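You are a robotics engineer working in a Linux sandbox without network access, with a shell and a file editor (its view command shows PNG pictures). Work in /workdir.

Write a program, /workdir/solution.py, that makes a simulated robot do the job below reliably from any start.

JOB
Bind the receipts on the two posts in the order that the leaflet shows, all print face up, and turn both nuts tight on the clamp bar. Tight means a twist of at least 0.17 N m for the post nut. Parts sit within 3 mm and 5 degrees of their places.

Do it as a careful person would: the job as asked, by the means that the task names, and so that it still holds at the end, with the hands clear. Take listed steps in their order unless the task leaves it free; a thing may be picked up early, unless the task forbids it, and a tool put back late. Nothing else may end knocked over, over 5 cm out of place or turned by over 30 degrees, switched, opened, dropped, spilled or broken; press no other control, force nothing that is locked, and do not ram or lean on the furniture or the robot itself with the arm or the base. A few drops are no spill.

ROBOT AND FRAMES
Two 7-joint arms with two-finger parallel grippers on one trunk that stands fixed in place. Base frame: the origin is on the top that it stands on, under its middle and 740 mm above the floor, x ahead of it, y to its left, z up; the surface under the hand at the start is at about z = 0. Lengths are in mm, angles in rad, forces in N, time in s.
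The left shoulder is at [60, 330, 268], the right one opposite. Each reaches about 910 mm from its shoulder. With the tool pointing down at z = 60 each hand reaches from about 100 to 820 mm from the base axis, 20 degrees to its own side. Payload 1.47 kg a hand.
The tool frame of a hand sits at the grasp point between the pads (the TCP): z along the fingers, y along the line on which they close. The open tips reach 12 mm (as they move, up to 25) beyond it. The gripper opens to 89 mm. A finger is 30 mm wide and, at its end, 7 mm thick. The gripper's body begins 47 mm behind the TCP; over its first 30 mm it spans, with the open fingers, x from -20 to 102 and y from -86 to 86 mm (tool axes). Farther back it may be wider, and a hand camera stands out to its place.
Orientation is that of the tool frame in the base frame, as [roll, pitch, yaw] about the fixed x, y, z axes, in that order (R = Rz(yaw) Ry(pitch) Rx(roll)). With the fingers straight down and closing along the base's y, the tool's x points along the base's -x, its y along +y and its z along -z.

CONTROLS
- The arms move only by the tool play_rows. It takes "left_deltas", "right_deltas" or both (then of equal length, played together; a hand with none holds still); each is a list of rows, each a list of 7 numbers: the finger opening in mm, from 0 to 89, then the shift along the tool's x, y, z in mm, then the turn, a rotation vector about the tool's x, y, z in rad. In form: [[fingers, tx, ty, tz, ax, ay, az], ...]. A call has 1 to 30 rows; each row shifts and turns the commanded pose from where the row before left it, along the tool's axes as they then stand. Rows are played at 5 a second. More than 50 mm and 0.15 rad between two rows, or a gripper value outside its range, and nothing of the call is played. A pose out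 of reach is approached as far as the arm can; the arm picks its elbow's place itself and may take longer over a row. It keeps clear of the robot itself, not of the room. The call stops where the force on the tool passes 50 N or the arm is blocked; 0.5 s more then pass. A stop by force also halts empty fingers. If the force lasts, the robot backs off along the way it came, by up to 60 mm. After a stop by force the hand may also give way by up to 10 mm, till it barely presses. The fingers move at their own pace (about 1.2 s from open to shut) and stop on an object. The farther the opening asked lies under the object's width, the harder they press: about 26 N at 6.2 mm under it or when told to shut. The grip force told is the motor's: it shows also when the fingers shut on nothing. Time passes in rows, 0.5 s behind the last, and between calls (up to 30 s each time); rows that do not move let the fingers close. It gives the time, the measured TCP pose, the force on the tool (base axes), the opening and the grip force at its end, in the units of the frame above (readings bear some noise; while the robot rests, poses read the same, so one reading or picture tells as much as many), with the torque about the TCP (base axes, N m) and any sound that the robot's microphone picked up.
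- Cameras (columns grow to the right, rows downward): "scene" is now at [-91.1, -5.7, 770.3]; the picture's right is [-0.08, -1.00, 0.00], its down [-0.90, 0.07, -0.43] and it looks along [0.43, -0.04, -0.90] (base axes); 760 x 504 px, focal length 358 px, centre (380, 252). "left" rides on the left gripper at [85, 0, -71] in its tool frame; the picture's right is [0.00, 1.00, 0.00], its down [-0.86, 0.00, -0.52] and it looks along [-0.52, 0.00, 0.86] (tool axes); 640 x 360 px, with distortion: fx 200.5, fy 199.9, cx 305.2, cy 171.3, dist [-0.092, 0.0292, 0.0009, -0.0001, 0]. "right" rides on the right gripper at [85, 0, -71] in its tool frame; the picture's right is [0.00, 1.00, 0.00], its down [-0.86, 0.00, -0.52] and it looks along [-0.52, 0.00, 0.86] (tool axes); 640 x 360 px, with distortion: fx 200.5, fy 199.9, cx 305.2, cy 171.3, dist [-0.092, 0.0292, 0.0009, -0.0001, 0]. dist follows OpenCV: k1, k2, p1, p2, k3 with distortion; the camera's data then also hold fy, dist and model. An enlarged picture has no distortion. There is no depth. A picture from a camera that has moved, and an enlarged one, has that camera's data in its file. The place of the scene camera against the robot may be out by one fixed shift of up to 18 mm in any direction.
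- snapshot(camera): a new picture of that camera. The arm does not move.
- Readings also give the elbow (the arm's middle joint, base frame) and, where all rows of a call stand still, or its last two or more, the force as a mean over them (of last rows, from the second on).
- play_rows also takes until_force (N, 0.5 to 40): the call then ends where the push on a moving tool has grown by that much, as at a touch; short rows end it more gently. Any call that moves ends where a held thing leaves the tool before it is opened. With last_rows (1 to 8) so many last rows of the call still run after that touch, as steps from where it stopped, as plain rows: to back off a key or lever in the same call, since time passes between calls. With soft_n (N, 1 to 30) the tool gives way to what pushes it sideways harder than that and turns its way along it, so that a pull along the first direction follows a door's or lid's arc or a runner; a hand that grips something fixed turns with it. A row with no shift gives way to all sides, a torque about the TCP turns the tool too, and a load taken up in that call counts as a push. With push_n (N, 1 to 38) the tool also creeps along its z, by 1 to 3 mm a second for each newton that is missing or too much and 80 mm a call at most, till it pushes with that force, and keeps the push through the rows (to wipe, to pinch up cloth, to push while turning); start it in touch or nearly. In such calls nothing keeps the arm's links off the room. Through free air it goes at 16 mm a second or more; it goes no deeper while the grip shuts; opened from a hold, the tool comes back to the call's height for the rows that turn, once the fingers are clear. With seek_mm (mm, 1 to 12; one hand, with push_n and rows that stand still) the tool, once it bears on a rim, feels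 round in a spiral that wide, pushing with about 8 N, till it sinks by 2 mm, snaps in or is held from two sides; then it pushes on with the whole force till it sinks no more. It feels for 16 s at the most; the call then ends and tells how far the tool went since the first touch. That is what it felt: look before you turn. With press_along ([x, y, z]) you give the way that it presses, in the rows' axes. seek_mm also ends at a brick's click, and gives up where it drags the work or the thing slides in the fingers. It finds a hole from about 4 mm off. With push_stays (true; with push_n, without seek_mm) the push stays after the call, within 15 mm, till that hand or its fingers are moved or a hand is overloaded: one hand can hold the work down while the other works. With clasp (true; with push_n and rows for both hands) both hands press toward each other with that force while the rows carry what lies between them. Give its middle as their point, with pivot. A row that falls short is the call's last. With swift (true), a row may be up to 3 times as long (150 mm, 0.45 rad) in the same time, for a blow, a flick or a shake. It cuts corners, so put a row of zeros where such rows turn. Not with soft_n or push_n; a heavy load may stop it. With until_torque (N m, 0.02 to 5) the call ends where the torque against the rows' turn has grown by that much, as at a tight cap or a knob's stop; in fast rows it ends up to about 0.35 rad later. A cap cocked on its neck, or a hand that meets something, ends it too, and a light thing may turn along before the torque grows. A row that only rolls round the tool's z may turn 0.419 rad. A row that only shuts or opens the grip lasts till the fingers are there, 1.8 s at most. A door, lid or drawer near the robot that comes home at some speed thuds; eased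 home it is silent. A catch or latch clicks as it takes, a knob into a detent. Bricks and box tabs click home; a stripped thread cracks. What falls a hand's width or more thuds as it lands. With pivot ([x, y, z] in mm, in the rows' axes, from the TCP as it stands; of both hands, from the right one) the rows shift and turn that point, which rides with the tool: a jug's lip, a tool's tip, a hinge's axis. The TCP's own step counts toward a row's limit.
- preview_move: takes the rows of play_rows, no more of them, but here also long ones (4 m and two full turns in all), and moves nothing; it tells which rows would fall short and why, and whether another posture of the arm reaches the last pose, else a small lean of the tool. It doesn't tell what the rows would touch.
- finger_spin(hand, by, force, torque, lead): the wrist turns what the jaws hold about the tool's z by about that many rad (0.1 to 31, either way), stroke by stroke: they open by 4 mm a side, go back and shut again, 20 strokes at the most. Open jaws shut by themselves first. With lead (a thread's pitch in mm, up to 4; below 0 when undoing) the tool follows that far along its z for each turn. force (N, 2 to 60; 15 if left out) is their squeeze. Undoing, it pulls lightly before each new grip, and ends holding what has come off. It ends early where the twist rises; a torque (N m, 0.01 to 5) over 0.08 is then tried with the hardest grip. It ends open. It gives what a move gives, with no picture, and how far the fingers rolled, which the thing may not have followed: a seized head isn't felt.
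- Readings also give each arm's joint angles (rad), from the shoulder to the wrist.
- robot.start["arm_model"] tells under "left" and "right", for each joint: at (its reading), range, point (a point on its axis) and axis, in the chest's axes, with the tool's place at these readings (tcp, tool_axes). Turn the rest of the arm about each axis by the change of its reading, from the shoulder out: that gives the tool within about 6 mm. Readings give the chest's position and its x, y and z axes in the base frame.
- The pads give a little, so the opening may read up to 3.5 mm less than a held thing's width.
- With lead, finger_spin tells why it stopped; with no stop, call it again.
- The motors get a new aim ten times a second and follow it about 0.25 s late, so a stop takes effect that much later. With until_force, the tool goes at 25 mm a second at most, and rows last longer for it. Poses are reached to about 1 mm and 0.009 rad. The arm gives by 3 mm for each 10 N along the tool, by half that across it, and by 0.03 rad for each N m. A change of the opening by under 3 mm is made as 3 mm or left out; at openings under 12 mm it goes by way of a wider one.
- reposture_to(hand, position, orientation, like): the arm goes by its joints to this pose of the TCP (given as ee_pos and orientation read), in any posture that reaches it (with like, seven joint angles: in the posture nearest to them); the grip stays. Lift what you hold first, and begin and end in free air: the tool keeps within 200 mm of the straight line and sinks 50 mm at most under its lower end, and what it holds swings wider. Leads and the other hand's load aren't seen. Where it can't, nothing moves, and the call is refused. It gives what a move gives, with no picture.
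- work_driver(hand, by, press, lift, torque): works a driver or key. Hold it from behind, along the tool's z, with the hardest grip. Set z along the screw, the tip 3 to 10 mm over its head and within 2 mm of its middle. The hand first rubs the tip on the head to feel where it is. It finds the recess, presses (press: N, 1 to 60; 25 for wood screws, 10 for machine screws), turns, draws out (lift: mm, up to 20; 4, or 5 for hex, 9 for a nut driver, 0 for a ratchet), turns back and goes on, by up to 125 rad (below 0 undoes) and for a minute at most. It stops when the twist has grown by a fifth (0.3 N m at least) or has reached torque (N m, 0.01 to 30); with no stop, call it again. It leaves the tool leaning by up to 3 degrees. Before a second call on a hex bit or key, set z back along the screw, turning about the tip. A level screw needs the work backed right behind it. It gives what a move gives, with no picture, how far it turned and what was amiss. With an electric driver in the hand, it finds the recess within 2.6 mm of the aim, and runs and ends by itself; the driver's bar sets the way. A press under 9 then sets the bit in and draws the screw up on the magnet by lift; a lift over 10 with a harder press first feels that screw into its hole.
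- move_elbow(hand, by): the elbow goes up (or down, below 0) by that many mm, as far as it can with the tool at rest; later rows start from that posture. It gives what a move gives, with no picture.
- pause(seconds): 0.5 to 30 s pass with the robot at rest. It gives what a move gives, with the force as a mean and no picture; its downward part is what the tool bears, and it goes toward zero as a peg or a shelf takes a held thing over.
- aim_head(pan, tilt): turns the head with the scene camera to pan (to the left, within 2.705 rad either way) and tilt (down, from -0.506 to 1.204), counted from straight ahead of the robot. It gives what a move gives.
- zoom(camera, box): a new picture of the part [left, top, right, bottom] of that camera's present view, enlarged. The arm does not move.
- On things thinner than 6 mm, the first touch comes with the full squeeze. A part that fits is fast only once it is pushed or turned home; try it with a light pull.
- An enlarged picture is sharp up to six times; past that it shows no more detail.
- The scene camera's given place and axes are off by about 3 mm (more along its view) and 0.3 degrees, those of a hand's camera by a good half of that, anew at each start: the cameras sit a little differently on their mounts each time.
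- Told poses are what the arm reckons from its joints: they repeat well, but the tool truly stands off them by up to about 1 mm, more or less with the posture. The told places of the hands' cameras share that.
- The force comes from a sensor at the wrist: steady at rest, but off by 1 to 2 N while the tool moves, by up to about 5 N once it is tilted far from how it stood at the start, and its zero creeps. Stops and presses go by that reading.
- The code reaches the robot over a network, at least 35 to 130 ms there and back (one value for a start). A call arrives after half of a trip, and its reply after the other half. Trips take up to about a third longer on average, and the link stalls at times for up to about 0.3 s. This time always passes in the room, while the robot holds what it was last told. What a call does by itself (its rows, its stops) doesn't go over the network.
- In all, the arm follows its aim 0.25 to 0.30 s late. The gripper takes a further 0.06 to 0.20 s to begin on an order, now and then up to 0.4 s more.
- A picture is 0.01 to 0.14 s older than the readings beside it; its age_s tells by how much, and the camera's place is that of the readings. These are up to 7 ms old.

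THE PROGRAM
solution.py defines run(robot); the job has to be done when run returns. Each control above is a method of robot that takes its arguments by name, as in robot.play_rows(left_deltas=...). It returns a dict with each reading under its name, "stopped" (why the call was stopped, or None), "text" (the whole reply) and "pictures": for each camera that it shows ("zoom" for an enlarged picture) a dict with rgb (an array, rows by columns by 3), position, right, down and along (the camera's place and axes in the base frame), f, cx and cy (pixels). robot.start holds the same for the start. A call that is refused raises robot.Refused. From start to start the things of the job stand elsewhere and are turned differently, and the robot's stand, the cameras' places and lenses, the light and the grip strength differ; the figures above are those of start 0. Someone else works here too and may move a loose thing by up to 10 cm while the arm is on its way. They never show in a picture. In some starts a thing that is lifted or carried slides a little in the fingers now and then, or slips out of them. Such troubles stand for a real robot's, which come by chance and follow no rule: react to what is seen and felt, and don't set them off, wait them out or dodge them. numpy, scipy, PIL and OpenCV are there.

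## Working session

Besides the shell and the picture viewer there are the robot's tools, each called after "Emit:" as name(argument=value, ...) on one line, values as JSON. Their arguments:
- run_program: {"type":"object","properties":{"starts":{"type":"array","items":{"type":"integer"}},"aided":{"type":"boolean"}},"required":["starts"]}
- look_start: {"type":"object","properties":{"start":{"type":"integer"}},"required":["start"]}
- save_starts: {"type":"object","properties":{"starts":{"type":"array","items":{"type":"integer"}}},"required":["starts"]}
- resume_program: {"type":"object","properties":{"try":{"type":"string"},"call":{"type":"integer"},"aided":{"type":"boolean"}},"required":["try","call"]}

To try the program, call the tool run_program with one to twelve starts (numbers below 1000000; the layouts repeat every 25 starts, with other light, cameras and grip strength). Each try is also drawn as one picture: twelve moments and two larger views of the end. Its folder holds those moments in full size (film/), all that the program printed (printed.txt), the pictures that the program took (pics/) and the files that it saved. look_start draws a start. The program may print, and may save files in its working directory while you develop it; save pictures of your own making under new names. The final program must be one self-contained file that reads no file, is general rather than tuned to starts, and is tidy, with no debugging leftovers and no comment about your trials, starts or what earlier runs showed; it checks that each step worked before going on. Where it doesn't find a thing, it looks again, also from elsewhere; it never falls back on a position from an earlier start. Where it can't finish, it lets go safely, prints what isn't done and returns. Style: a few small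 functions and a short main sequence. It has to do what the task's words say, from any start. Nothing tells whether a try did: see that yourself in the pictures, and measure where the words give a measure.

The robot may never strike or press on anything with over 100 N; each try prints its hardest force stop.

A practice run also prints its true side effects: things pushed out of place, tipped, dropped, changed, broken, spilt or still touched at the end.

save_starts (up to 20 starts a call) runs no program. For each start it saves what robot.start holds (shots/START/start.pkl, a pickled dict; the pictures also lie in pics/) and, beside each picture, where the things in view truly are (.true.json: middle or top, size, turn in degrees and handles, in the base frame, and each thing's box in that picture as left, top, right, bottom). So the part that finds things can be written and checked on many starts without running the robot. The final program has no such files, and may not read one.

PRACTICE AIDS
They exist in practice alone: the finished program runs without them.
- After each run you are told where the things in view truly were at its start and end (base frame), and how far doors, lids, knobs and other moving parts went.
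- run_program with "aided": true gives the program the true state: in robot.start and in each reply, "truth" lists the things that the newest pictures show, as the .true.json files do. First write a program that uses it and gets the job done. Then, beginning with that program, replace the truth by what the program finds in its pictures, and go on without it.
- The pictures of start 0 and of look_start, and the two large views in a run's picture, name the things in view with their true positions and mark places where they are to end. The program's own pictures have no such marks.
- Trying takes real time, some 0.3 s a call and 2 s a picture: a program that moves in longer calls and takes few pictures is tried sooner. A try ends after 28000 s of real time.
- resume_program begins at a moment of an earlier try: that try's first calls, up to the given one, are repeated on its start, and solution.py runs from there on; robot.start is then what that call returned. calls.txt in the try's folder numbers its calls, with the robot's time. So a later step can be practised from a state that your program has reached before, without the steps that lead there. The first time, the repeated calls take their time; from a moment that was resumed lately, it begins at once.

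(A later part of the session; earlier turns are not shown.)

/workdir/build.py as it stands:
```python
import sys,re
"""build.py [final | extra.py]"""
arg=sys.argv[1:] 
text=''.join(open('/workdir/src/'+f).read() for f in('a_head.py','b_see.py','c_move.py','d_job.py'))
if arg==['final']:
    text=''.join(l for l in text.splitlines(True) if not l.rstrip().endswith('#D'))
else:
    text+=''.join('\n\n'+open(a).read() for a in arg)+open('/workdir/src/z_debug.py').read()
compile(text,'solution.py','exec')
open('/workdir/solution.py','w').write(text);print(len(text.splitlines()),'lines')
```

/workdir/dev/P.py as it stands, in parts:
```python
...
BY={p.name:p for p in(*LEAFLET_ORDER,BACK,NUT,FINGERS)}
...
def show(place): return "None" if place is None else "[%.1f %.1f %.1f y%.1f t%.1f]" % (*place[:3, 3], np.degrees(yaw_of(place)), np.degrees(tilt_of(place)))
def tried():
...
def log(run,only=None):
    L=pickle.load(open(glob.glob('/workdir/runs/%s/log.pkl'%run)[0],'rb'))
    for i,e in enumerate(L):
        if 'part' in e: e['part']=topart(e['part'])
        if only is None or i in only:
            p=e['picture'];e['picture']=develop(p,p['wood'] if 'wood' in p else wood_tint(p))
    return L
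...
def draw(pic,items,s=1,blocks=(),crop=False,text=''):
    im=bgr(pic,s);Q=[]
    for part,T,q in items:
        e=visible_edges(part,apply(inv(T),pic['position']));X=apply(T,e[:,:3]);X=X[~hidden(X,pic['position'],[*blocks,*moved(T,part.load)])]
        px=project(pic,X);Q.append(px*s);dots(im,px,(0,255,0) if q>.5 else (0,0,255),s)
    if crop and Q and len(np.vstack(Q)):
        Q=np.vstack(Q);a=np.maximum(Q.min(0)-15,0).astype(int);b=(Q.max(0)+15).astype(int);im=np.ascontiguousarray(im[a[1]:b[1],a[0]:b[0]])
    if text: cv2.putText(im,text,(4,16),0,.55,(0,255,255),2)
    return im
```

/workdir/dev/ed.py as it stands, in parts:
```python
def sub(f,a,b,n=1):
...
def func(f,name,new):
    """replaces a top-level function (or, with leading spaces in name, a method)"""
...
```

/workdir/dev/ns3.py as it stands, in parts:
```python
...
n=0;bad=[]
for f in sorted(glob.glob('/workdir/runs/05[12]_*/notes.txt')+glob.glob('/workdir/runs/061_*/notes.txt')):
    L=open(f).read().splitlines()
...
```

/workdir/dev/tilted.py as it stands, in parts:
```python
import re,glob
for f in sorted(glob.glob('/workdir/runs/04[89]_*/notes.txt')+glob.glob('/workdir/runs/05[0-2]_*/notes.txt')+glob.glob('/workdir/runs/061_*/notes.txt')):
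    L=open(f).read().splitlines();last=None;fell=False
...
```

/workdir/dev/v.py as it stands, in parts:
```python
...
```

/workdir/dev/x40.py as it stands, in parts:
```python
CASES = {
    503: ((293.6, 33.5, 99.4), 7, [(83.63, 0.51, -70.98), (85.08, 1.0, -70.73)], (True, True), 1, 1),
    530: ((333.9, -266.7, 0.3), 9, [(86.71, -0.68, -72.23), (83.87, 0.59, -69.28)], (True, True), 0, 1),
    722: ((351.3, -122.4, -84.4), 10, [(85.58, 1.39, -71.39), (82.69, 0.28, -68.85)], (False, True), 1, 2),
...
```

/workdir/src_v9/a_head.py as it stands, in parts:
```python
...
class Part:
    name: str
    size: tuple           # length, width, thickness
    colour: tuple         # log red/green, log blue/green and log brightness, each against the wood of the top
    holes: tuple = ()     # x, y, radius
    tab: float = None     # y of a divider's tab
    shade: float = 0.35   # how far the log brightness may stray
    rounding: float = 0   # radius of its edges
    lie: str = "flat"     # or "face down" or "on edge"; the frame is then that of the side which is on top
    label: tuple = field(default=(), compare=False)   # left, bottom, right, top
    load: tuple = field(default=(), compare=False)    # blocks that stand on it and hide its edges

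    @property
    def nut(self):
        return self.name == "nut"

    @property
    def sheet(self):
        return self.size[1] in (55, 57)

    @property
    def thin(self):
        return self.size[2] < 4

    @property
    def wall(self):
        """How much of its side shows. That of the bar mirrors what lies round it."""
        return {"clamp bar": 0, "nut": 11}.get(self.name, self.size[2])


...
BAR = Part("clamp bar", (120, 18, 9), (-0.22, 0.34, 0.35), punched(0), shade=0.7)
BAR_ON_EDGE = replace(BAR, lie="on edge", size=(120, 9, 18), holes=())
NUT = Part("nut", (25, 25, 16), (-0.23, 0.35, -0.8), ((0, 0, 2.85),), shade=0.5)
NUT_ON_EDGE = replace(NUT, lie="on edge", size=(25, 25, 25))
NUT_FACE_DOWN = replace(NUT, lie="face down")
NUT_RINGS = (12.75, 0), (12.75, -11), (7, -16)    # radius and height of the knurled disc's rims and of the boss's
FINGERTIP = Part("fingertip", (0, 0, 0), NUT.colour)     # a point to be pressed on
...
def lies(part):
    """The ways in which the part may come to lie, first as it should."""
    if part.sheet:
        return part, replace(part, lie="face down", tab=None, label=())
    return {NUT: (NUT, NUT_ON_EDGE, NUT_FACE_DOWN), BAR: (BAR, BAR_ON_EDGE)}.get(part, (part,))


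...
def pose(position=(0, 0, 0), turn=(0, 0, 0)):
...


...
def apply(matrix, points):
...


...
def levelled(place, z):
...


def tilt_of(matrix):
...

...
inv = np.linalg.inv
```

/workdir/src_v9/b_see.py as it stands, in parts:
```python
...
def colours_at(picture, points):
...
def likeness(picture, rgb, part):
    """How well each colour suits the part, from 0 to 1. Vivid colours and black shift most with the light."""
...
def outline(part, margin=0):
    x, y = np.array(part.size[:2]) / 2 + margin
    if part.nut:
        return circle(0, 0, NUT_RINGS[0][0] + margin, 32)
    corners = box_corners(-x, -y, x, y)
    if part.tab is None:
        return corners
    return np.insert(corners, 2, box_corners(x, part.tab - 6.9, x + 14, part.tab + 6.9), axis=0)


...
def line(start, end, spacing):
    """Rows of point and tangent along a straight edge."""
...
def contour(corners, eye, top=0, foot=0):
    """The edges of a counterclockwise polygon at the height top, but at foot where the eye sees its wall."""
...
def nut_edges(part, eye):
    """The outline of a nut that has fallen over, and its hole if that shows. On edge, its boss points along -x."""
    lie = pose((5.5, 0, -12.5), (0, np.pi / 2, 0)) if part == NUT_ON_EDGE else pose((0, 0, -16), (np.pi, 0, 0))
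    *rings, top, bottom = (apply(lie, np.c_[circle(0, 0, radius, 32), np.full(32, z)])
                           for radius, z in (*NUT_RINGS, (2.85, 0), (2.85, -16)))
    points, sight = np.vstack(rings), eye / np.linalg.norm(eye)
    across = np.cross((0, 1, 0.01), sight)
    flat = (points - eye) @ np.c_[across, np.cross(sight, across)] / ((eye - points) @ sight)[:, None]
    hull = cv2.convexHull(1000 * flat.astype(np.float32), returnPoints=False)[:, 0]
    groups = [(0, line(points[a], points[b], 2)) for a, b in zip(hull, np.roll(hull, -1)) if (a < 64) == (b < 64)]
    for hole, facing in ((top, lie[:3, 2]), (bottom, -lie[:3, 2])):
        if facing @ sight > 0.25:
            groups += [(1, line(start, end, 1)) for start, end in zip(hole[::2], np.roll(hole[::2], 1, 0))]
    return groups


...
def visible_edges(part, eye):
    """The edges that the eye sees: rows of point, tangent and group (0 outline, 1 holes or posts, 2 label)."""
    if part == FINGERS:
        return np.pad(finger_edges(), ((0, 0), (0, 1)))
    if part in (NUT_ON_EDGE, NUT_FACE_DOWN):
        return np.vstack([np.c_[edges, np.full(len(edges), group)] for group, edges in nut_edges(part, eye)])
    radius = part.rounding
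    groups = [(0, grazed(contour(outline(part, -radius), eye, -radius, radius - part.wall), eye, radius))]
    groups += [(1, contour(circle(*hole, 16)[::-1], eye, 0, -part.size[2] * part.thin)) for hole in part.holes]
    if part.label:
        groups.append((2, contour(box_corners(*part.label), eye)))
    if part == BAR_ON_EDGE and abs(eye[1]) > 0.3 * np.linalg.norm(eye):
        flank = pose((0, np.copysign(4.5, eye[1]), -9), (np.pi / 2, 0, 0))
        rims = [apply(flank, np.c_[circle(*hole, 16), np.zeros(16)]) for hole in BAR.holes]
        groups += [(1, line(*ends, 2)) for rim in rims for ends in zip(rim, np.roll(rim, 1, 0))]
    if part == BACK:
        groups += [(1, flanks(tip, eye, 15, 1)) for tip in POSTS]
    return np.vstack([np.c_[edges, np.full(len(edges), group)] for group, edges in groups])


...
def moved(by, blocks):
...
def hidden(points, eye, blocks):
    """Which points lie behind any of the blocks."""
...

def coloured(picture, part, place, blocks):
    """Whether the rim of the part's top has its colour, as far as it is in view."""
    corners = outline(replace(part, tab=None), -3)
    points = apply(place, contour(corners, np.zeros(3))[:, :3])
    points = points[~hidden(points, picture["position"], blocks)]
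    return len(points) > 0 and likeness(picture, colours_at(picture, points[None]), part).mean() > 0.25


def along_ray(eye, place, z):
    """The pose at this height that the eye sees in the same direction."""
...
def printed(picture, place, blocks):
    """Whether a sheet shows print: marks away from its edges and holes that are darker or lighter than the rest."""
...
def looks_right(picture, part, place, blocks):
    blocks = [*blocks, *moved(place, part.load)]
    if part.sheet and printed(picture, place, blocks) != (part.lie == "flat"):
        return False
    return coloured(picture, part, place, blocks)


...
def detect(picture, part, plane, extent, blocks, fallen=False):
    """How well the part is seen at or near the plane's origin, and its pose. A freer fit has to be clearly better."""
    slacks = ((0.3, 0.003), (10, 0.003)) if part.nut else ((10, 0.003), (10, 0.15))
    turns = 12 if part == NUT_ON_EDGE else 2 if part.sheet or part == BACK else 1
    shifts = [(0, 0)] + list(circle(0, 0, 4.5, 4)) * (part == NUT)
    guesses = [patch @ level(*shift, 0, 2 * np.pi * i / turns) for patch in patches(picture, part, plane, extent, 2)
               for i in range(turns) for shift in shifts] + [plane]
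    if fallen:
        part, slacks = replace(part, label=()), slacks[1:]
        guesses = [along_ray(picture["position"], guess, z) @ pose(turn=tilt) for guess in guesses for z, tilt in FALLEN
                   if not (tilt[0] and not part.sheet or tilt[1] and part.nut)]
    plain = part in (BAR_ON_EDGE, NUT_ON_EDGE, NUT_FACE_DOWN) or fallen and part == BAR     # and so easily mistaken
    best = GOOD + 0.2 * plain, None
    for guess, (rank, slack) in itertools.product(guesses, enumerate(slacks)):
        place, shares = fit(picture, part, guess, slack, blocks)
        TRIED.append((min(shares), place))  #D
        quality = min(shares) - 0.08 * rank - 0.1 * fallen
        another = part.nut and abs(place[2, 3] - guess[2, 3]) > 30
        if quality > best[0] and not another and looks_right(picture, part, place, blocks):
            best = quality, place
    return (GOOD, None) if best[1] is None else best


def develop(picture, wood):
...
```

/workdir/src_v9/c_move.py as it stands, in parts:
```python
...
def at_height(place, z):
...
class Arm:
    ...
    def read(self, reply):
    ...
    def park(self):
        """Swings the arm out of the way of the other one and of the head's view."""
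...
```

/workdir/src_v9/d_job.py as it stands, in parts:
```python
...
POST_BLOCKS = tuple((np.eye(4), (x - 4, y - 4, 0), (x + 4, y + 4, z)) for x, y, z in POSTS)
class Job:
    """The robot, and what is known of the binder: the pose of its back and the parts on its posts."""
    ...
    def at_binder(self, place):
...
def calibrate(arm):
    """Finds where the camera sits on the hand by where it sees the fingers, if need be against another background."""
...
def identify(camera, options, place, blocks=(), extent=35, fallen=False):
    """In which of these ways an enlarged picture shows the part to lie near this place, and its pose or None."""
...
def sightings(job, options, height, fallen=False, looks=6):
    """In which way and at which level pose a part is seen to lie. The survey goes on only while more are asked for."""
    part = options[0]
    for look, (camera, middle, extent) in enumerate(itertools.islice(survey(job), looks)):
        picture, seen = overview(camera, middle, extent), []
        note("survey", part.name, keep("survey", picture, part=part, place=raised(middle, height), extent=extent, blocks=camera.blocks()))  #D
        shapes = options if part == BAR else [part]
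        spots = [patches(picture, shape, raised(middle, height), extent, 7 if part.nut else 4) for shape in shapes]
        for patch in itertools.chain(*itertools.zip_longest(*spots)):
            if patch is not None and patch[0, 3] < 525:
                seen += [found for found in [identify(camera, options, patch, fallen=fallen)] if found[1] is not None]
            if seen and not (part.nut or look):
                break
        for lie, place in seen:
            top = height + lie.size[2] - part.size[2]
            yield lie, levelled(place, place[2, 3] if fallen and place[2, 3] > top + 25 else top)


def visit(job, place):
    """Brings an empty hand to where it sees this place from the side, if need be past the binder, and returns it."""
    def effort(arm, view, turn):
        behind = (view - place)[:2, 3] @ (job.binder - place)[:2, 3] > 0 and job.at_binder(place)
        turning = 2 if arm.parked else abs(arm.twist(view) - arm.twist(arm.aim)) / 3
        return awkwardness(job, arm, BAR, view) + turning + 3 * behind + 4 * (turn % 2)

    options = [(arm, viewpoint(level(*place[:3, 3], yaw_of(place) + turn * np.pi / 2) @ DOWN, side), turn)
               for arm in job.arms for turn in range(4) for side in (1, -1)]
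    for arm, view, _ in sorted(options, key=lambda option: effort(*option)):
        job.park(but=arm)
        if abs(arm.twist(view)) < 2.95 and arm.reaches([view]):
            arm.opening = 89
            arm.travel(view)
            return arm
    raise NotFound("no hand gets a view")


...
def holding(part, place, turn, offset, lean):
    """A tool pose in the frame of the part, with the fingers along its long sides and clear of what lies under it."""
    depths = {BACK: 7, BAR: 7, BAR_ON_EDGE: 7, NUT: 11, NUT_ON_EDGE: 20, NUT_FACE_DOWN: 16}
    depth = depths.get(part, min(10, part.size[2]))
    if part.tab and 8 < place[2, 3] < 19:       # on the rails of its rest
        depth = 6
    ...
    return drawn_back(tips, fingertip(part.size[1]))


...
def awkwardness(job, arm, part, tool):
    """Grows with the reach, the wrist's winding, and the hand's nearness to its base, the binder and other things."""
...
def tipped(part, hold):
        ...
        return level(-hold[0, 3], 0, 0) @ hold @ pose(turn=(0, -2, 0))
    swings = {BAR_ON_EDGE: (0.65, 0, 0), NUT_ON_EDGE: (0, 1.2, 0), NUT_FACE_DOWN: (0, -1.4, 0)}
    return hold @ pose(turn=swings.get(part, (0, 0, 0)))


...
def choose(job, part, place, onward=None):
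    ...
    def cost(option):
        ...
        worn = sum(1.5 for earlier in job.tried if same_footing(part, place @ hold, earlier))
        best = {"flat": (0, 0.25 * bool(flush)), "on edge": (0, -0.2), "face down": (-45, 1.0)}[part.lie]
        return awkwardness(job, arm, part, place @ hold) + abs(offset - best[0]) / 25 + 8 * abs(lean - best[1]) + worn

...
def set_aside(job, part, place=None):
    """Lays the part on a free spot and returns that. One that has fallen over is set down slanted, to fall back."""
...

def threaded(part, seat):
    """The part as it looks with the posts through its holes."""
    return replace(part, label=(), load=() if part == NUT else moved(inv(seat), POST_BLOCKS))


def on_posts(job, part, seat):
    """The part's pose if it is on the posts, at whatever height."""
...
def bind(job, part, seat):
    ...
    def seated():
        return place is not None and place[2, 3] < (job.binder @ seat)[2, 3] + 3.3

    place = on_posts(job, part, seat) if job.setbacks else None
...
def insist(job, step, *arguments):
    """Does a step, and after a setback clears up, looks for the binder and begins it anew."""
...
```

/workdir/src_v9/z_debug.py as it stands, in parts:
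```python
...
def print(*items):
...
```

```bash
cd /workdir; cat > dev/e.py <<'E'
from ed import *
sub('a','''    lie: str = "flat"     # or "face down" or "on edge"; the frame is then that of the side which is on top
''','''    lie: str = "flat"     # or "face down", "on edge" or "aslant"; the frame is then that of what is on top
    shows: float = field(default=0.25, compare=False)   # how much of its rim must be seen in its colour
''')
sub('a','''    label: tuple = field(default=(), compare=False)   # left, bottom, right, top
    load: tuple = field(default=(), compare=False)    # blocks''','''    label: tuple = field(default=(), compare=False)     # left, bottom, right, top
    load: tuple = field(default=(), compare=False)      # blocks''')
sub('a','''NUT_FACE_DOWN = replace(NUT, lie="face down")
''','''NUT_ASLANT = replace(NUT_ON_EDGE, lie="aslant")
NUT_FACE_DOWN = replace(NUT, lie="face down")
TOPPLED = {NUT_ON_EDGE: np.pi / 2, NUT_ASLANT: 0.715, NUT_FACE_DOWN: np.pi}     # how far such a nut leans toward +x
''')
sub('a','{NUT: (NUT, NUT_ON_EDGE, NUT_FACE_DOWN), BAR','{NUT: (NUT, *TOPPLED), BAR')
sub('b','''    """The outline of a nut that has fallen over, and its hole if that shows. On edge, its boss points along -x."""
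    lie = pose((5.5, 0, -12.5), (0, np.pi / 2, 0)) if part == NUT_ON_EDGE else pose((0, 0, -16), (np.pi, 0, 0))
''','''    """The outline of a nut that has fallen over, and its hole if that shows."""
    lie = pose((0, 0, -10.5 if part == NUT_FACE_DOWN else -12.5), (0, TOPPLED[part], 0)) @ pose((0, 0, 5.5))
''')
sub('b','    if part in (NUT_ON_EDGE, NUT_FACE_DOWN):\n        return np.vstack','    if part in TOPPLED:\n        return np.vstack')
sub('b','part).mean() > 0.25\n','part).mean() > part.shows\n')
sub('b','''    blocks = [*blocks, *moved(place, part.load)]
    if part.sheet and printed(picture, place, blocks) != (part.lie == "flat"):
        return False
''','''    """Whether the colour and print are the part's. A sheet seen from its edge would fit any straight line."""
    blocks, eye = [*blocks, *moved(place, part.load)], apply(inv(place), picture["position"])
    if part.sheet and (eye[2] < 0.25 * np.linalg.norm(eye) or printed(picture, place, blocks) != (part.lie == "flat")):
        return False
''')
sub('b','turns = 12 if part == NUT_ON_EDGE else','turns = 12 if part in (NUT_ON_EDGE, NUT_ASLANT) else')
sub('b','''        part, slacks = replace(part, label=()), slacks[1:]
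''','''        part, slacks = replace(part, label=()), [(10, 0.3)] if part == NUT_ASLANT else slacks[1:]
''')
sub('b','plain = part in (BAR_ON_EDGE, NUT_ON_EDGE, NUT_FACE_DOWN) or fallen and part == BAR     # and','plain = part in (BAR_ON_EDGE, *TOPPLED) or fallen and part == BAR     # and')
sub('d','''    """In which way and at which level pose a part is seen to lie. The survey goes on only while more are asked for."""''',
 '''    """In which way and at about which pose a part is seen to lie. The survey goes on only while more are asked for."""''')
sub('d','''            yield lie, levelled(place, place[2, 3] if fallen and place[2, 3] > top + 25 else top)
''','''            flat = levelled(place, place[2, 3] if fallen and place[2, 3] > top + 25 else top)
            yield lie, at_height(place, max(top, place[2, 3])) if fallen and tilt_of(place) > 0.3 else flat
''')
sub('d','''        behind = (view - place)[:2, 3] @ (job.binder - place)[:2, 3] > 0 and job.at_binder(place)
''','''        way = (view - place)[:2, 3]
        behind = way @ (job.binder - place)[:2, 3] > 0 and job.at_binder(place)
''')
sub('d','''        return awkwardness(job, arm, BAR, view) + turning + 3 * behind + 4 * (turn % 2)
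''','''        return awkwardness(job, arm, BAR, view) + turning + 3 * behind + 4 * (turn % 2) - way @ place[:2, 2] / 15
''')
sub('d','''    """Brings an empty hand to where it sees this place from the side, if need be past the binder, and returns it."""''',
'''    """Brings an empty hand to where it sees this place from the side that it faces, past the binder, and returns it."""''')
sub('d','NUT: 11, NUT_ON_EDGE: 20, NUT_FACE_DOWN: 16}','NUT: 11, NUT_ON_EDGE: 20, NUT_ASLANT: 20, NUT_FACE_DOWN: 16}')
sub('d','''    if part.nut:
        return [(0, 5, -0.2), (0, 5, 0)] if part == NUT_ON_EDGE else [(turn, 10, 1.15) for turn in all_round]
''','''    if part.nut:
        return [(turn, 10, 1.15) for turn in all_round] if part == NUT_FACE_DOWN else [(0, 5, -0.2), (0, 5, 0)]
''')
sub('d','NUT_ON_EDGE: (0, 1.2, 0), NUT_FACE_DOWN','NUT_ON_EDGE: (0, 1.2, 0), NUT_ASLANT: (0, 0.6, 0), NUT_FACE_DOWN')
sub('d','''best = {"flat": (0, 0.25 * bool(flush)), "on edge": (0, -0.2), "face down": (-45, 1.0)}[part.lie]''',
'''best = {"flat": (0, 0.25 * bool(flush)), "face down": (-45, 1.0)}.get(part.lie, (0, -0.2))''')
func('d','threaded','''
def threaded(part, seat):
    """The part as it looks with the posts through its holes and nothing on it."""
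    posts = () if part == NUT else moved(inv(seat), POST_BLOCKS)
    return replace(part, label=(), load=posts, shows=0.6 if part.sheet else part.shows)
''')
sub('d','''        return place is not None and place[2, 3] < (job.binder @ seat)[2, 3] + 3.3
''','''        return place is not None and place[2, 3] < (job.binder @ seat)[2, 3] + 3.3 and tilt_of(place) < 0.06
''')
E
(cd dev && python e.py); cat > dev/t71.py <<'E'
from P import *
import os
R=[]
for d in sorted(glob.glob('/workdir/runs/06[13]_*'))+sorted(glob.glob('/workdir/runs/05[12]_*')):
    r=os.path.basename(d)
    if not os.path.exists(d+'/log.pkl'): continue
    L=log(r,[])
    N=open(d+'/notes.txt').read().splitlines()
    for l in N:
        m=re.search(r'lies at (.*) \[([\d. ]+)\] \[.*\] (\d+)$',l)
        if not m or min(map(float,m.group(2).split()))<0.7: continue
        i=int(m.group(3));e=L[i]
        if not e['part'].sheet: continue
        pic=develop(e['picture'],e['picture']['wood']);part=e['part'];place=e['place'];blocks=[*e['blocks'],*moved(place,part.load)]
        corners = outline(replace(part, tab=None), -3)
        pts = apply(place, contour(corners, np.zeros(3))[:, :3]);pts=pts[~hidden(pts,pic['position'],blocks)]
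        c=colours_at(pic,pts[None]);ll=likeness(pic,c,part)[0]
        R.append((ll.mean(),r,i,part.name))
print(len(R))
for x in sorted(R)[:15]: print('%.2f'%x[0],*x[1:])
E
python dev/t71.py; grep -h "on posts \(clamp\|nut\)" runs/06[13]_*/notes.txt runs/05[12]_*/notes.txt | awk '{print $NF}' | sort | uniq -c | sort -k2 | tr '\n' ' '
cat > dev/t72.py <<'E'
from P import *
class Cam:
    def __init__(s,e): s.e=e
    def look(s,p): return s.e['picture']
    def blocks(s): return []
def again(run,idx,fallen,opts=None):
    L=log(run,idx)
    for i in idx:
        e=L[i];t=time.time();part=BY[e['part'].name]
        lie,p=identify(Cam(e),lies(part),e['place'],e['blocks'],e['extent'],fallen)
        print(run,i,fallen,part.name,lie.lie,show(p),tried()[:1],'%.1fs'%(time.time()-t),flush=True)
if __name__=='__main__':
    again('063_start357',[311,355,361,369],False)
    again('063_start360',[126,132,133,134,137],True)
E
python dev/t72.py
```

```text
320
0.02 063_start357 58 green divider
0.02 061_start319 60 green divider
0.02 052_start270 60 green divider
0.03 063_start353 99 orange divider
0.10 063_start354 31 red divider
0.67 052_start260 72 green divider
0.71 063_start350 80 green divider
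0.72 063_start357 75 green divider
0.72 052_start271 79 green divider
0.77 063_start355 36 red divider
0.81 052_start255 65 green divider
0.83 052_start257 75 green divider
0.85 052_start259 123 purple divider
0.88 052_start255 162 purple divider
0.88 063_start354 116 blue wad
     58 t0.0]       4 t0.1]       1 t4.5] 063_start357 311 False nut aslant [413.8 -128.9 25.0 y22.7 t0.0] [] 1.9s
063_start357 355 False nut flat None [] 1.7s
063_start357 361 False nut aslant [428.9 -140.0 25.0 y23.0 t0.0] [] 1.8s
063_start357 369 False nut aslant [428.2 -142.9 25.0 y21.7 t0.0] [] 1.7s
063_start360 126 True purple divider flat [249.7 -59.4 67.2 y63.1 t7.1] [] 8.7s
063_start360 132 True purple divider flat [256.0 -51.8 71.0 y67.5 t34.2] [] 8.8s
063_start360 133 True purple divider flat [256.0 -51.9 71.0 y67.5 t34.2] [] 9.0s
063_start360 134 True purple divider flat None [] 8.4s
063_start360 137 True purple divider flat [250.4 -59.4 66.5 y63.4 t6.7] [] 8.8s
```

```bash
cd /workdir; cat > dev/e.py <<'E'
from ed import *
sub('a','''    shows: float = field(default=0.25, compare=False)   # how much of its rim must be seen in its colour
''','''    bare: bool = field(default=False, compare=False)    # whether nothing can be lying on it
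''')
func('b','coloured','''
def coloured(picture, part, place, blocks):
    """Whether the rim of the part's top has its colour, as far as it is in view, and most of it if the part is bare."""
    corners = outline(replace(part, tab=None), -3)
    points = apply(place, contour(corners, np.zeros(3))[:, :3])
    points = points[~hidden(points, picture["position"], blocks)]
    like = likeness(picture, colours_at(picture, points[None]), part) if len(points) else np.zeros(1)
    return like.mean() > 0.25 and (like > 0.15).mean() > 0.6 * part.bare
''')
func('d','threaded','''
def threaded(part, seat):
    """The part as it looks with the posts through its holes."""
    return replace(part, label=(), load=() if part == NUT else moved(inv(seat), POST_BLOCKS), bare=part.sheet)
''')
E
(cd dev && python e.py); sed -i 's/R.append((ll.mean(),r/R.append(((ll>0.15).mean(),r/' dev/t71.py; python dev/t71.py | head -12; head -3 runs/063_start360/notes.txt; sed -n 397,406p runs/063_start360/calls.txt | cut -c1-150
cat > dev/x50.py <<'E'
def run(robot):
    global tipped
    job = Job(robot)
    for arm in job.arms:
        calibrate(arm)
    insist(job, find_binder)
    usual = tipped
    job.tried, job.setbacks = [], 0
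    tipped = lambda part, hold: hold @ pose(turn=(0, -0.8, 0))
    keep_grasps = grasps
    globals()["grasps"] = lambda part: [(turn, 8, 0.0) for turn in np.arange(8) * np.pi / 4]
    place = insist(job, set_aside, NUT)
    tipped = usual
    globals()["grasps"] = keep_grasps
    job.park()
    lie, found = identify(job.head, lies(NUT), levelled(place, 16))
    print("lies", lie.lie, found is not None and show(found))
    lie, found = identify(visit(job, levelled(found, 25)), lies(NUT), levelled(found, 16))
    print("lies", lie.lie, found is not None and show(found))
    job.tried = []
    place = set_aside(job, lie, found)
    job.park()
    lie, found = identify(job.head, lies(NUT), levelled(place, 16))
    print("now lies", lie.lie, found is not None and show(found))
E
python build.py dev/x50.py && awk 'length>120' src/[a-d]*.py | grep -v '#D'
```

```text
320
0.00 052_start270 60 green divider
0.00 061_start319 60 green divider
0.00 063_start353 99 orange divider
0.00 063_start357 58 green divider
0.10 063_start354 31 red divider
0.71 052_start260 72 green divider
0.78 052_start271 79 green divider
0.81 063_start357 75 green divider
0.86 063_start355 36 red divider
0.90 052_start259 123 purple divider
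0.95 063_start360 36 red divider
   1 #3 calibrate right 1.00 [ 83.96   1.13 -72.21] 0
   1 #4 calibrate left 0.98 [ 85.06  -1.26 -71.66] 1
  15 #9 survey binder back 2
397 512.6 s zoom
398 512.8 s zoom
399 514.5 s play_rows
400 514.6 s zoom
401 515.6 s play_rows
402 516.9 s play_rows
403 521.3 s play_rows
404 522.7 s reposture_to
405 522.8 s zoom
406 523.4 s zoom
1672 lines
```

Emit:
run_program(starts=[1,4,12])

```text
start 1: the program ran to its end; ended at 124 s after 81 calls; force stops 0; side effects: none; picture: runs/064_start1/film.png
truly, at the start (base frame, mm): binder back middle [351.0, -122.0, 44.0], turned -85.0 degrees; receipt wad middle [388.0, 88.0, 6.0], turned -100.0 degrees; tab divider middle [279.0, -296.0, 13.0], turned -94.0 degrees; receipt wad middle [159.0, 152.0, 6.0], turned -178.0 degrees; tab divider middle [449.0, -306.0, 13.0], turned -94.0 degrees; receipt wad middle [484.0, 111.0, 6.0], turned -87.0 degrees; tab divider middle [194.0, -290.0, 13.0], turned -94.0 degrees; receipt wad middle [295.0, 155.0, 6.0], turned -100.0 degrees; tab divider middle [364.0, -301.0, 13.0], turned -94.0 degrees; binder cover middle [370.0, 40.0, 14.0], turned -19.0 degrees; clamp bar middle [221.0, -28.0, 5.0], turned -37.0 degrees; post nut middle [198.0, 71.0, 8.0], turned 76.0 degrees; post nut middle [258.0, -115.0, 8.0], turned -63.0 degrees; cover rest middle [475.0, -90.0, 6.0], turned -90.0 degrees; leaflet middle [627.0, -107.0, 133.0], turned -90.0 degrees; divider rest middle [322.0, -291.0, 6.0], turned -94.0 degrees
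truly, at the end (base frame, mm): binder back middle [351.0, -122.0, 44.0], turned -85.0 degrees; receipt wad middle [388.0, 88.0, 6.0], turned -100.0 degrees; tab divider middle [279.0, -296.0, 13.0], turned -94.0 degrees; receipt wad middle [159.0, 152.0, 6.0], turned -178.0 degrees; tab divider middle [449.0, -306.0, 13.0], turned -94.0 degrees; receipt wad middle [484.0, 111.0, 6.0], turned -87.0 degrees; tab divider middle [194.0, -290.0, 13.0], turned -94.0 degrees; receipt wad middle [295.0, 155.0, 6.0], turned -100.0 degrees; tab divider middle [364.0, -301.0, 13.0], turned -94.0 degrees; binder cover middle [370.0, 40.0, 14.0], turned -19.0 degrees; clamp bar middle [221.0, -28.0, 5.0], turned -37.0 degrees; post nut middle [198.0, 71.0, 8.0], turned 76.0 degrees; post nut middle [430.0, 245.0, 8.0], turned 76.0 degrees; ribbon cassette middle [230.0, 430.0, 16.0], turned -90.0 degrees; printer body middle [330.0, 570.0, 34.0], turned -90.0 degrees; print head middle [305.0, 405.0, 6.0], turned -90.0 degrees
lies aslant [132.2 -129.7 25.0 y124.5 t0.0]
lies aslant [133.4 -126.5 25.0 y127.6 t0.0]
now lies flat [424.6 238.2 16.0 y0.5 t0.0]
end: robot time 124, calls 81, cpu 28

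start 4: the program crashed; ended at 116 s after 73 calls; force stops 0; side effects: none; picture: runs/064_start4/film.png
truly, at the start (base frame, mm): binder back middle [307.0, -63.0, 44.0], turned -93.0 degrees; receipt wad middle [141.0, 9.0, 6.0], turned 94.0 degrees; tab divider middle [253.0, -237.0, 13.0], turned -87.0 degrees; receipt wad middle [196.0, 177.0, 6.0], turned -56.0 degrees; tab divider middle [423.0, -229.0, 13.0], turned -87.0 degrees; receipt wad middle [478.0, 101.0, 6.0], turned -87.0 degrees; tab divider middle [168.0, -241.0, 13.0], turned -87.0 degrees; receipt wad middle [311.0, 140.0, 6.0], turned -82.0 degrees; tab divider middle [338.0, -233.0, 13.0], turned -87.0 degrees; binder cover middle [403.0, 182.0, 9.0], turned 35.0 degrees; clamp bar middle [417.0, 98.0, 5.0], turned -89.0 degrees; post nut middle [208.0, -100.0, 8.0], turned 20.0 degrees; post nut middle [397.0, -82.0, 8.0], turned -35.0 degrees; divider rest middle [296.0, -228.0, 6.0], turned -87.0 degrees; leaflet middle [629.0, -40.0, 133.0], turned -90.0 degrees; cover rest middle [475.0, -40.0, 6.0], turned -90.0 degrees
truly, at the end (base frame, mm): binder back middle [307.0, -63.0, 44.0], turned -93.0 degrees; receipt wad middle [141.0, 9.0, 6.0], turned 94.0 degrees; tab divider middle [253.0, -237.0, 13.0], turned -87.0 degrees; receipt wad middle [196.0, 177.0, 6.0], turned -56.0 degrees; tab divider middle [423.0, -229.0, 13.0], turned -87.0 degrees; receipt wad middle [478.0, 101.0, 6.0], turned -87.0 degrees; tab divider middle [168.0, -241.0, 13.0], turned -87.0 degrees; receipt wad middle [311.0, 140.0, 6.0], turned -82.0 degrees; tab divider middle [338.0, -233.0, 13.0], turned -87.0 degrees; binder cover middle [403.0, 182.0, 9.0], turned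 35.0 degrees; clamp bar middle [417.0, 98.0, 5.0], turned -89.0 degrees; post nut middle [208.0, -100.0, 8.0], turned 20.0 degrees; post nut middle [233.0, 64.0, 11.0], turned 0.0 degrees; cover rest middle [475.0, -40.0, 6.0], turned -90.0 degrees; thumb nut middle [230.0, 335.0, 8.0], turned -90.0 degrees; divider rest middle [296.0, -228.0, 6.0], turned -87.0 degrees
lies flat [339.9 315.9 16.0 y170.0 t0.0]
lies flat [338.5 312.7 16.0 y170.6 t0.0]
end: robot time 116, calls 73, cpu 27
Traceback (most recent call last):
  File "solution.py", line 1669, in run
    plain_run(Spy(robot))
    ~~~~~~~~~^^^^^^^^^^^^
  File "solution.py", line 1591, in run
    place = set_aside(job, lie, found)
  File "solution.py", line 1208, in set_aside
    arm.travel(above)
    ~~~~~~~~~~^^^^^^^
  File "solution.py", line 687, in travel
    raise Setback("the %s hand was stopped on its way" % self.name)
<run_path>.Setback: the left hand was stopped on its way

start 12: the program crashed; ended at 78 s after 48 calls; force stops 0; side effects: none; picture: runs/064_start12/film.png
truly, at the start (base frame, mm): binder back middle [317.0, -342.0, 44.0], turned -85.0 degrees; receipt wad middle [390.0, -122.0, 6.0], turned -92.0 degrees; tab divider middle [169.0, -552.0, 13.0], turned -111.0 degrees; receipt wad middle [111.0, -149.0, 6.0], turned 86.0 degrees; tab divider middle [328.0, -613.0, 13.0], turned -111.0 degrees; receipt wad middle [473.0, -134.0, 6.0], turned 88.0 degrees; tab divider middle [90.0, -521.0, 13.0], turned -111.0 degrees; receipt wad middle [231.0, -105.0, 6.0], turned -61.0 degrees; tab divider middle [248.0, -582.0, 13.0], turned -111.0 degrees; binder cover middle [161.0, -476.0, 15.0], turned -26.0 degrees; clamp bar middle [401.0, -309.0, 5.0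], turned -88.0 degrees; post nut middle [155.0, -330.0, 8.0], turned 178.0 degrees; post nut middle [225.0, -309.0, 8.0], turned 95.0 degrees; divider rest middle [212.0, -561.0, 6.0], turned -111.0 degrees; rubber band carton middle [532.0, -10.0, 13.0], turned -93.0 degrees; thumb nut middle [230.0, 35.0, 8.0], turned -90.0 degrees
truly, at the end (base frame, mm): binder back middle [317.0, -342.0, 44.0], turned -85.0 degrees; receipt wad middle [390.0, -122.0, 6.0], turned -92.0 degrees; tab divider middle [169.0, -552.0, 13.0], turned -111.0 degrees; receipt wad middle [111.0, -149.0, 6.0], turned 86.0 degrees; tab divider middle [328.0, -613.0, 13.0], turned -111.0 degrees; receipt wad middle [473.0, -134.0, 6.0], turned 88.0 degrees; tab divider middle [90.0, -521.0, 13.0], turned -111.0 degrees; receipt wad middle [231.0, -105.0, 6.0], turned -61.0 degrees; tab divider middle [248.0, -582.0, 13.0], turned -111.0 degrees; binder cover middle [161.0, -476.0, 15.0], turned -26.0 degrees; clamp bar middle [401.0, -309.0, 5.0], turned -88.0 degrees; post nut middle [155.0, -330.0, 8.0], turned 178.0 degrees; post nut middle [265.0, -36.0, 8.0], turned 148.0 degrees; platen roller middle [239.0, 490.0, 19.0], turned -90.0 degrees; divider rest middle [212.0, -561.0, 6.0], turned -111.0 degrees; roller rest middle [240.0, 490.0, 11.0], turned -90.0 degrees
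lies flat False
end: robot time 78, calls 48, cpu 24
Traceback (most recent call last):
  File "solution.py", line 1669, in run
    plain_run(Spy(robot))
    ~~~~~~~~~^^^^^^^^^^^^
  File "solution.py", line 1588, in run
    lie, found = identify(visit(job, levelled(found, 25)), lies(NUT), levelled(found, 16))
                                     ~~~~~~~~^^^^^^^^^^^
  File "solution.py", line 115, in levelled
    return level(*place[:2, 3], z, yaw_of(place))
                  ~~~~~^^^^^^^
TypeError: 'NoneType' object is not subscriptable
```

```bash
cd /workdir; python dev/v.py 3 0.9 052_start260 72 052_start271 79 063_start357 75; for s in 1 4 12; do cat runs/064_start$s/notes.txt | cut -c1-170 | tail -22; done
```

```text
052_start260 72 seat green divider ['1.00 [254.2 -62.7 36.5 y65.1 t0.0]'] f 324
052_start271 79 seat green divider ['1.00 [320.5 59.8 37.5 y0.7 t0.0]'] f 325
063_start357 75 seat green divider ['1.00 [238.1 -30.0 36.8 y76.1 t0.0]'] f 324
  15 #12 survey nut 5
  15 #13 examine nut flat 1.00 [255.0 -117.4 16.0 y0.5 t0.0] [] 6
  15 #14 examine nut flat 1.00 [196.0 66.9 16.0 y0.4 t0.0] [] 7
  15 #15 examine nut flat 0.50 None ['0.60 [-92.7 56.2 25.0 y73.9 t0.0]'] 8
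  15 #16 examine nut flat 0.50 None ['0.59 [82.9 -22.7 25.0 y92.2 t0.0]'] 9
  15 #17 examine nut flat 0.50 None ['0.62 [83.0 -22.6 24.6 y93.4 t0.0]'] 10
  15 #18 examine nut flat 0.50 None ['0.45 [432.4 410.1 25.0 y-4.6 t0.0]'] 11
  15 #19 examine nut flat 0.50 None ['0.37 [432.8 410.1 24.1 y-4.7 t0.0]'] 12
  15 #21 choose right [0.79 8.   0.  ] 1.07
  40 #23 examine nut flat 0.98 [257.3 -113.9 16.0 y1.0 t0.0] [] 13
  50 #28 take nut [262.9 -108.2 30.2 y46.0 t0.0] short 0 [0.33 0.26 0.27] tips 4.66 width 23.50
  72 #47 examine nut aslant 1.00 [132.2 -129.7 25.0 y124.5 t0.0] [] 14
lies aslant [132.2 -129.7 25.0 y124.5 t0.0]
  77 #50 examine nut aslant 1.00 [133.4 -126.5 25.0 y127.6 t0.0] [] 15
lies aslant [133.4 -126.5 25.0 y127.6 t0.0]
  84 #53 spots [414.0 244.0 25.0 y0.0 t0.0] [225.0 -140.0 25.0 y0.0 t0.0] [327.0 277.0 25.0 y0.0 t0.0] [147.0 -62.0 25.0 y0.0 t0.0] [315.0 -428.0 25.0 y0.0 t0.0]
  84 #55 choose right [ 0.   5.  -0.2] 0.88
  89 #57 examine nut aslant 0.96 [133.7 -126.5 25.0 y126.7 t0.0] [] 17
 100 #62 take nut [127.7 -118.5 32.7 y126.7 t11.5] short 0 [-0.34 -0.12 -0.16] tips 5.21 width 23.30
 124 #81 examine nut flat 1.00 [424.6 238.2 16.0 y0.5 t0.0] [] 18
now lies flat [424.6 238.2 16.0 y0.5 t0.0]
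end: robot time 124, calls 81, cpu 28
  15 #11 spots [321.0 298.0 16.0 y0.0 t0.0] [393.0 310.0 16.0 y0.0 t0.0] [333.0 -368.0 16.0 y0.0 t0.0] [408.0 -368.0 16.0 y0.0 t0.0] [231.0 58.0 16.0 y0.0 t0.0]
  15 #12 survey nut 5
  15 #13 examine nut flat 1.00 [397.7 -78.0 16.0 y-0.1 t0.0] [] 6
  15 #14 examine nut flat 1.00 [209.3 -96.7 16.0 y-0.0 t0.0] [] 7
  15 #15 examine nut flat 0.50 None ['0.40 [438.6 472.8 24.2 y-3.5 t0.0]'] 8
  15 #16 examine nut flat 0.50 None ['0.44 [-24.4 -2.8 25.0 y91.1 t0.0]'] 9
  15 #17 examine nut flat 0.50 None ['0.21 [336.8 -599.5 26.2 y34.4 t0.0]'] 10
  15 #18 examine nut flat 0.50 None ['0.67 [86.3 25.3 25.0 y-94.9 t0.0]'] 11
  15 #19 examine nut flat 0.50 None ['0.68 [87.0 23.5 25.5 y173.9 t0.0]'] 12
  15 #21 choose right [0.79 8.   0.  ] 1.41
  42 #23 examine nut flat 1.00 [396.8 -81.8 16.0 y0.3 t0.0] [] 13
  53 #28 take nut [402.4 -76.2 30.2 y45.3 t0.0] short 0 [ 0.28  0.49 -0.22] tips 5.15 width 24.30
  82 #48 examine nut flat 1.00 [339.9 315.9 16.0 y170.0 t0.0] [] 14
lies flat [339.9 315.9 16.0 y170.0 t0.0]
  86 #51 examine nut flat 0.97 [338.5 312.7 16.0 y170.6 t0.0] [] 15
lies flat [338.5 312.7 16.0 y170.6 t0.0]
  92 #54 spots [333.0 -368.0 16.0 y0.0 t0.0] [408.0 -368.0 16.0 y0.0 t0.0] [231.0 58.0 16.0 y0.0 t0.0] [138.0 -113.0 16.0 y0.0 t0.0] [282.0 268.0 16.0 y0.0 t0.0]
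  92 #56 choose left [3.14 0.   0.  ] 0.71
  96 #58 examine nut flat 0.99 [338.3 313.0 15.9 y171.0 t0.0] [] 17
 106 #63 take nut [338.3 313.0 30.1 y-9.0 t0.0] short 0 [ 0.02 -0.26 -0.17] tips 5.07 width 24.70
 116 #73   ! left [230.3 58.5 149.7 y179.6 t0.4] w 17.90 F [0.1, -0.1, 0.0] stopped in row 25 (left hand): the held thing left the tool; the commanded pose is now the ['h
end: robot time 116, calls 73, cpu 27
   1 #3 calibrate right 0.99 [ 87.07  -1.   -69.9 ] 0
   1 #4 calibrate left 0.99 [ 85.26  -0.5  -69.62] 1
  15 #9 survey binder back 2
  15 #10 examine binder back flat 0.79 [302.2 -347.4 1.2 y-84.7 t0.2] [] 3
  15 #11 spots [306.0 7.0 16.0 y0.0 t0.0] [384.0 13.0 16.0 y0.0 t0.0] [417.0 -485.0 16.0 y0.0 t0.0] [132.0 76.0 16.0 y0.0 t0.0] [144.0 1.0 16.0 y0.0 t0.0]
  15 #12 survey nut 5
  15 #13 examine nut flat 1.00 [207.4 -310.9 16.0 y0.4 t0.0] [] 6
  15 #14 examine nut flat 0.50 None ['0.43 [410.3 469.0 25.0 y138.3 t0.0]'] 7
  15 #15 examine nut flat 0.50 None ['0.45 [414.2 502.0 25.0 y-45.3 t0.0]'] 8
  15 #16 examine nut flat 0.50 None ['0.38 [274.3 335.0 25.0 y-0.2 t0.0]'] 9
  15 #17 examine nut flat 0.50 None ['0.50 [416.1 152.7 25.0 y0.7 t0.0]'] 10
  15 #18 examine nut flat 0.50 None ['0.68 [364.1 274.5 25.8 y-55.8 t0.0]'] 11
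  15 #19 examine nut flat 0.50 None ['0.65 [391.5 377.8 25.0 y-52.0 t0.0]'] 12
  15 #23 choose left [5.5 8.  0. ] 2.05
  44 #25 examine nut flat 0.99 [225.1 -309.3 16.0 y1.0 t0.0] [] 13
  54 #30 take nut [230.9 -314.8 30.2 y-44.0 t0.0] short 0 [-0.03  0.09  0.26] tips 4.65 width 24.80
  69 #42   ! left [322.5 21.3 66.1 y44.6 t43.8] w 24.80 F [-0.1, -0.1, 0.3] stopped in row 1 (left hand): the force on the tool changed by as much as was asked; the c []
  78 #48 examine nut flat 0.50 None ['0.00 [296.6 1.2 25.0 y100.1 t0.0]'] 14
lies flat False
end: robot time 78, calls 48, cpu 24
```

View /workdir/view/a.png

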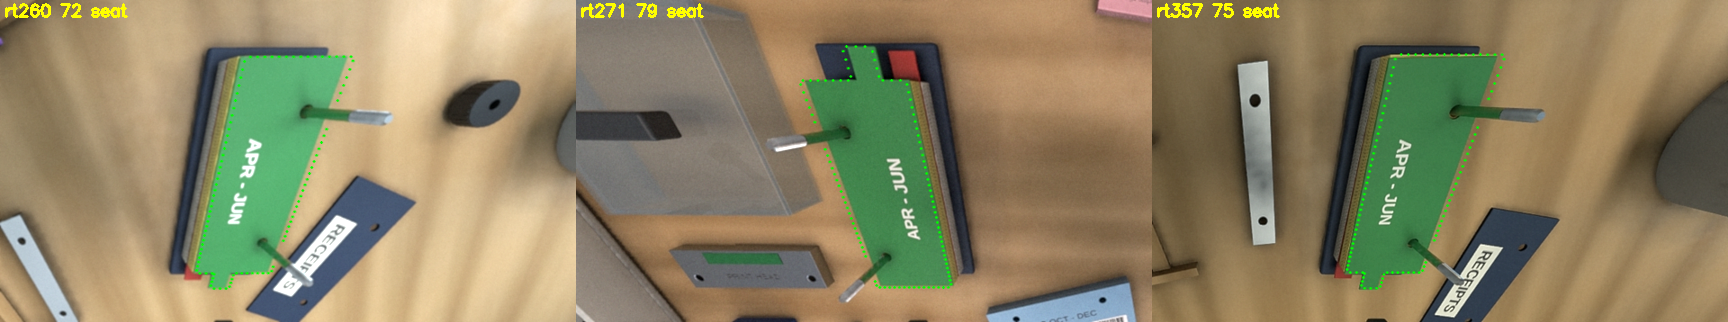

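```bash
cd /workdir; cat > dev/t73.py <<'E'
from t72 import *
import os
C=[]
for d in sorted(glob.glob('/workdir/runs/06[134]_*')):
    r=os.path.basename(d)
    for l in open(d+'/notes.txt'):
        m=re.search(r"examine nut flat 0.50 None \['([\d.]+) \[(\S+) (\S+) .*\] (\d+)$",l)
        if m and float(m.group(2))<525: C.append((float(m.group(1)),r,int(m.group(4)),round(float(m.group(2))/30),round(float(m.group(3))/30)))
seen=set();n=0
for q,r,i,x,y in sorted(C,reverse=True):
    if (r,x,y) in seen or r=='063_start357' and x>12 and -6<y<-3: continue
    seen.add((r,x,y));print(q,end=' ');again(r,[i],True);n+=1
    if n>40: break
E
nohup python dev/t73.py > /tmp/t73.txt 2>&1 &
python - <<'E'
import re
s=open('/workdir/dev/x40.py').read()
s=s.replace("CASES = {\n","CASES = {\n    523: ((252.4, -55.0, 66.0), 7, [(83.96, 1.13, -72.21), (85.06, -1.26, -71.66)], (True, True), 1, 1),\n")
s=s.replace("    530: ((333.9","    9530: ((333.9").replace("    503: ((293","    9503: ((293")
open('/workdir/dev/x40.py','w').write(s)
E
python build.py dev/x0.py dev/x40.py
```

```text
1713 lines
```

Emit:
resume_program(try="063_start360", call=404)

```text
start 360: the program ran to its end; ended at 772 s after 182 calls; force stops 0; side effects: none; picture: runs/065_start360/film.png
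truly, at the start (base frame, mm): binder back middle [259.0, -60.0, 44.0], turned 65.0 degrees; receipt wad middle [391.0, 166.0, 6.0], turned -91.0 degrees; tab divider middle [306.0, -267.0, 13.0], turned -91.0 degrees; receipt wad middle [161.0, 155.0, 6.0], turned -132.0 degrees; tab divider middle [476.0, -270.0, 13.0], turned -91.0 degrees; receipt wad middle [464.0, 161.0, 6.0], turned -91.0 degrees; tab divider middle [221.0, -265.0, 13.0], turned -91.0 degrees; receipt wad middle [280.0, 207.0, 6.0], turned -88.0 degrees; tab divider middle [391.0, -268.0, 13.0], turned -91.0 degrees; binder cover middle [432.0, -26.0, 12.0], turned 45.0 degrees; clamp bar middle [423.0, -44.0, 5.0], turned 87.0 degrees; post nut middle [103.0, -218.0, 8.0], turned -116.0 degrees; post nut middle [110.0, -45.0, 8.0], turned 36.0 degrees; cover rest middle [475.0, -40.0, 6.0], turned -90.0 degrees; leaflet middle [625.0, -36.0, 133.0], turned -91.0 degrees; divider rest middle [349.0, -260.0, 6.0], turned -91.0 degrees
truly, at the end (base frame, mm): binder back middle [253.0, -55.0, 44.0], turned 66.0 degrees; receipt wad middle [250.0, -60.0, 15.0], turned 65.0 degrees; tab divider middle [253.0, -53.0, 22.0], turned 65.0 degrees; receipt wad middle [250.0, -59.0, 29.0], turned 65.0 degrees; tab divider middle [253.0, -53.0, 35.0], turned 65.0 degrees; receipt wad middle [250.0, -59.0, 42.0], turned 65.0 degrees; tab divider middle [253.0, -54.0, 49.0], turned 65.0 degrees; receipt wad middle [251.0, -59.0, 56.0], turned 66.0 degrees; tab divider middle [253.0, -54.0, 63.0], turned 66.0 degrees; binder cover middle [204.0, 67.0, 2.0], turned 45.0 degrees; clamp bar middle [423.0, -44.0, 5.0], turned 87.0 degrees; post nut middle [103.0, -218.0, 8.0], turned -116.0 degrees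; post nut middle [110.0, -45.0, 8.0], turned 36.0 degrees; ribbon cassette middle [230.0, 480.0, 16.0], turned -90.0 degrees; thumb nut middle [230.0, 395.0, 8.0], turned -90.0 degrees; print head middle [305.0, 455.0, 6.0], turned -90.0 degrees
Setback: the purple divider had to be put right first
Setback: the purple divider slipped out
stack 8
end: robot time 772, calls 182, cpu 47
```

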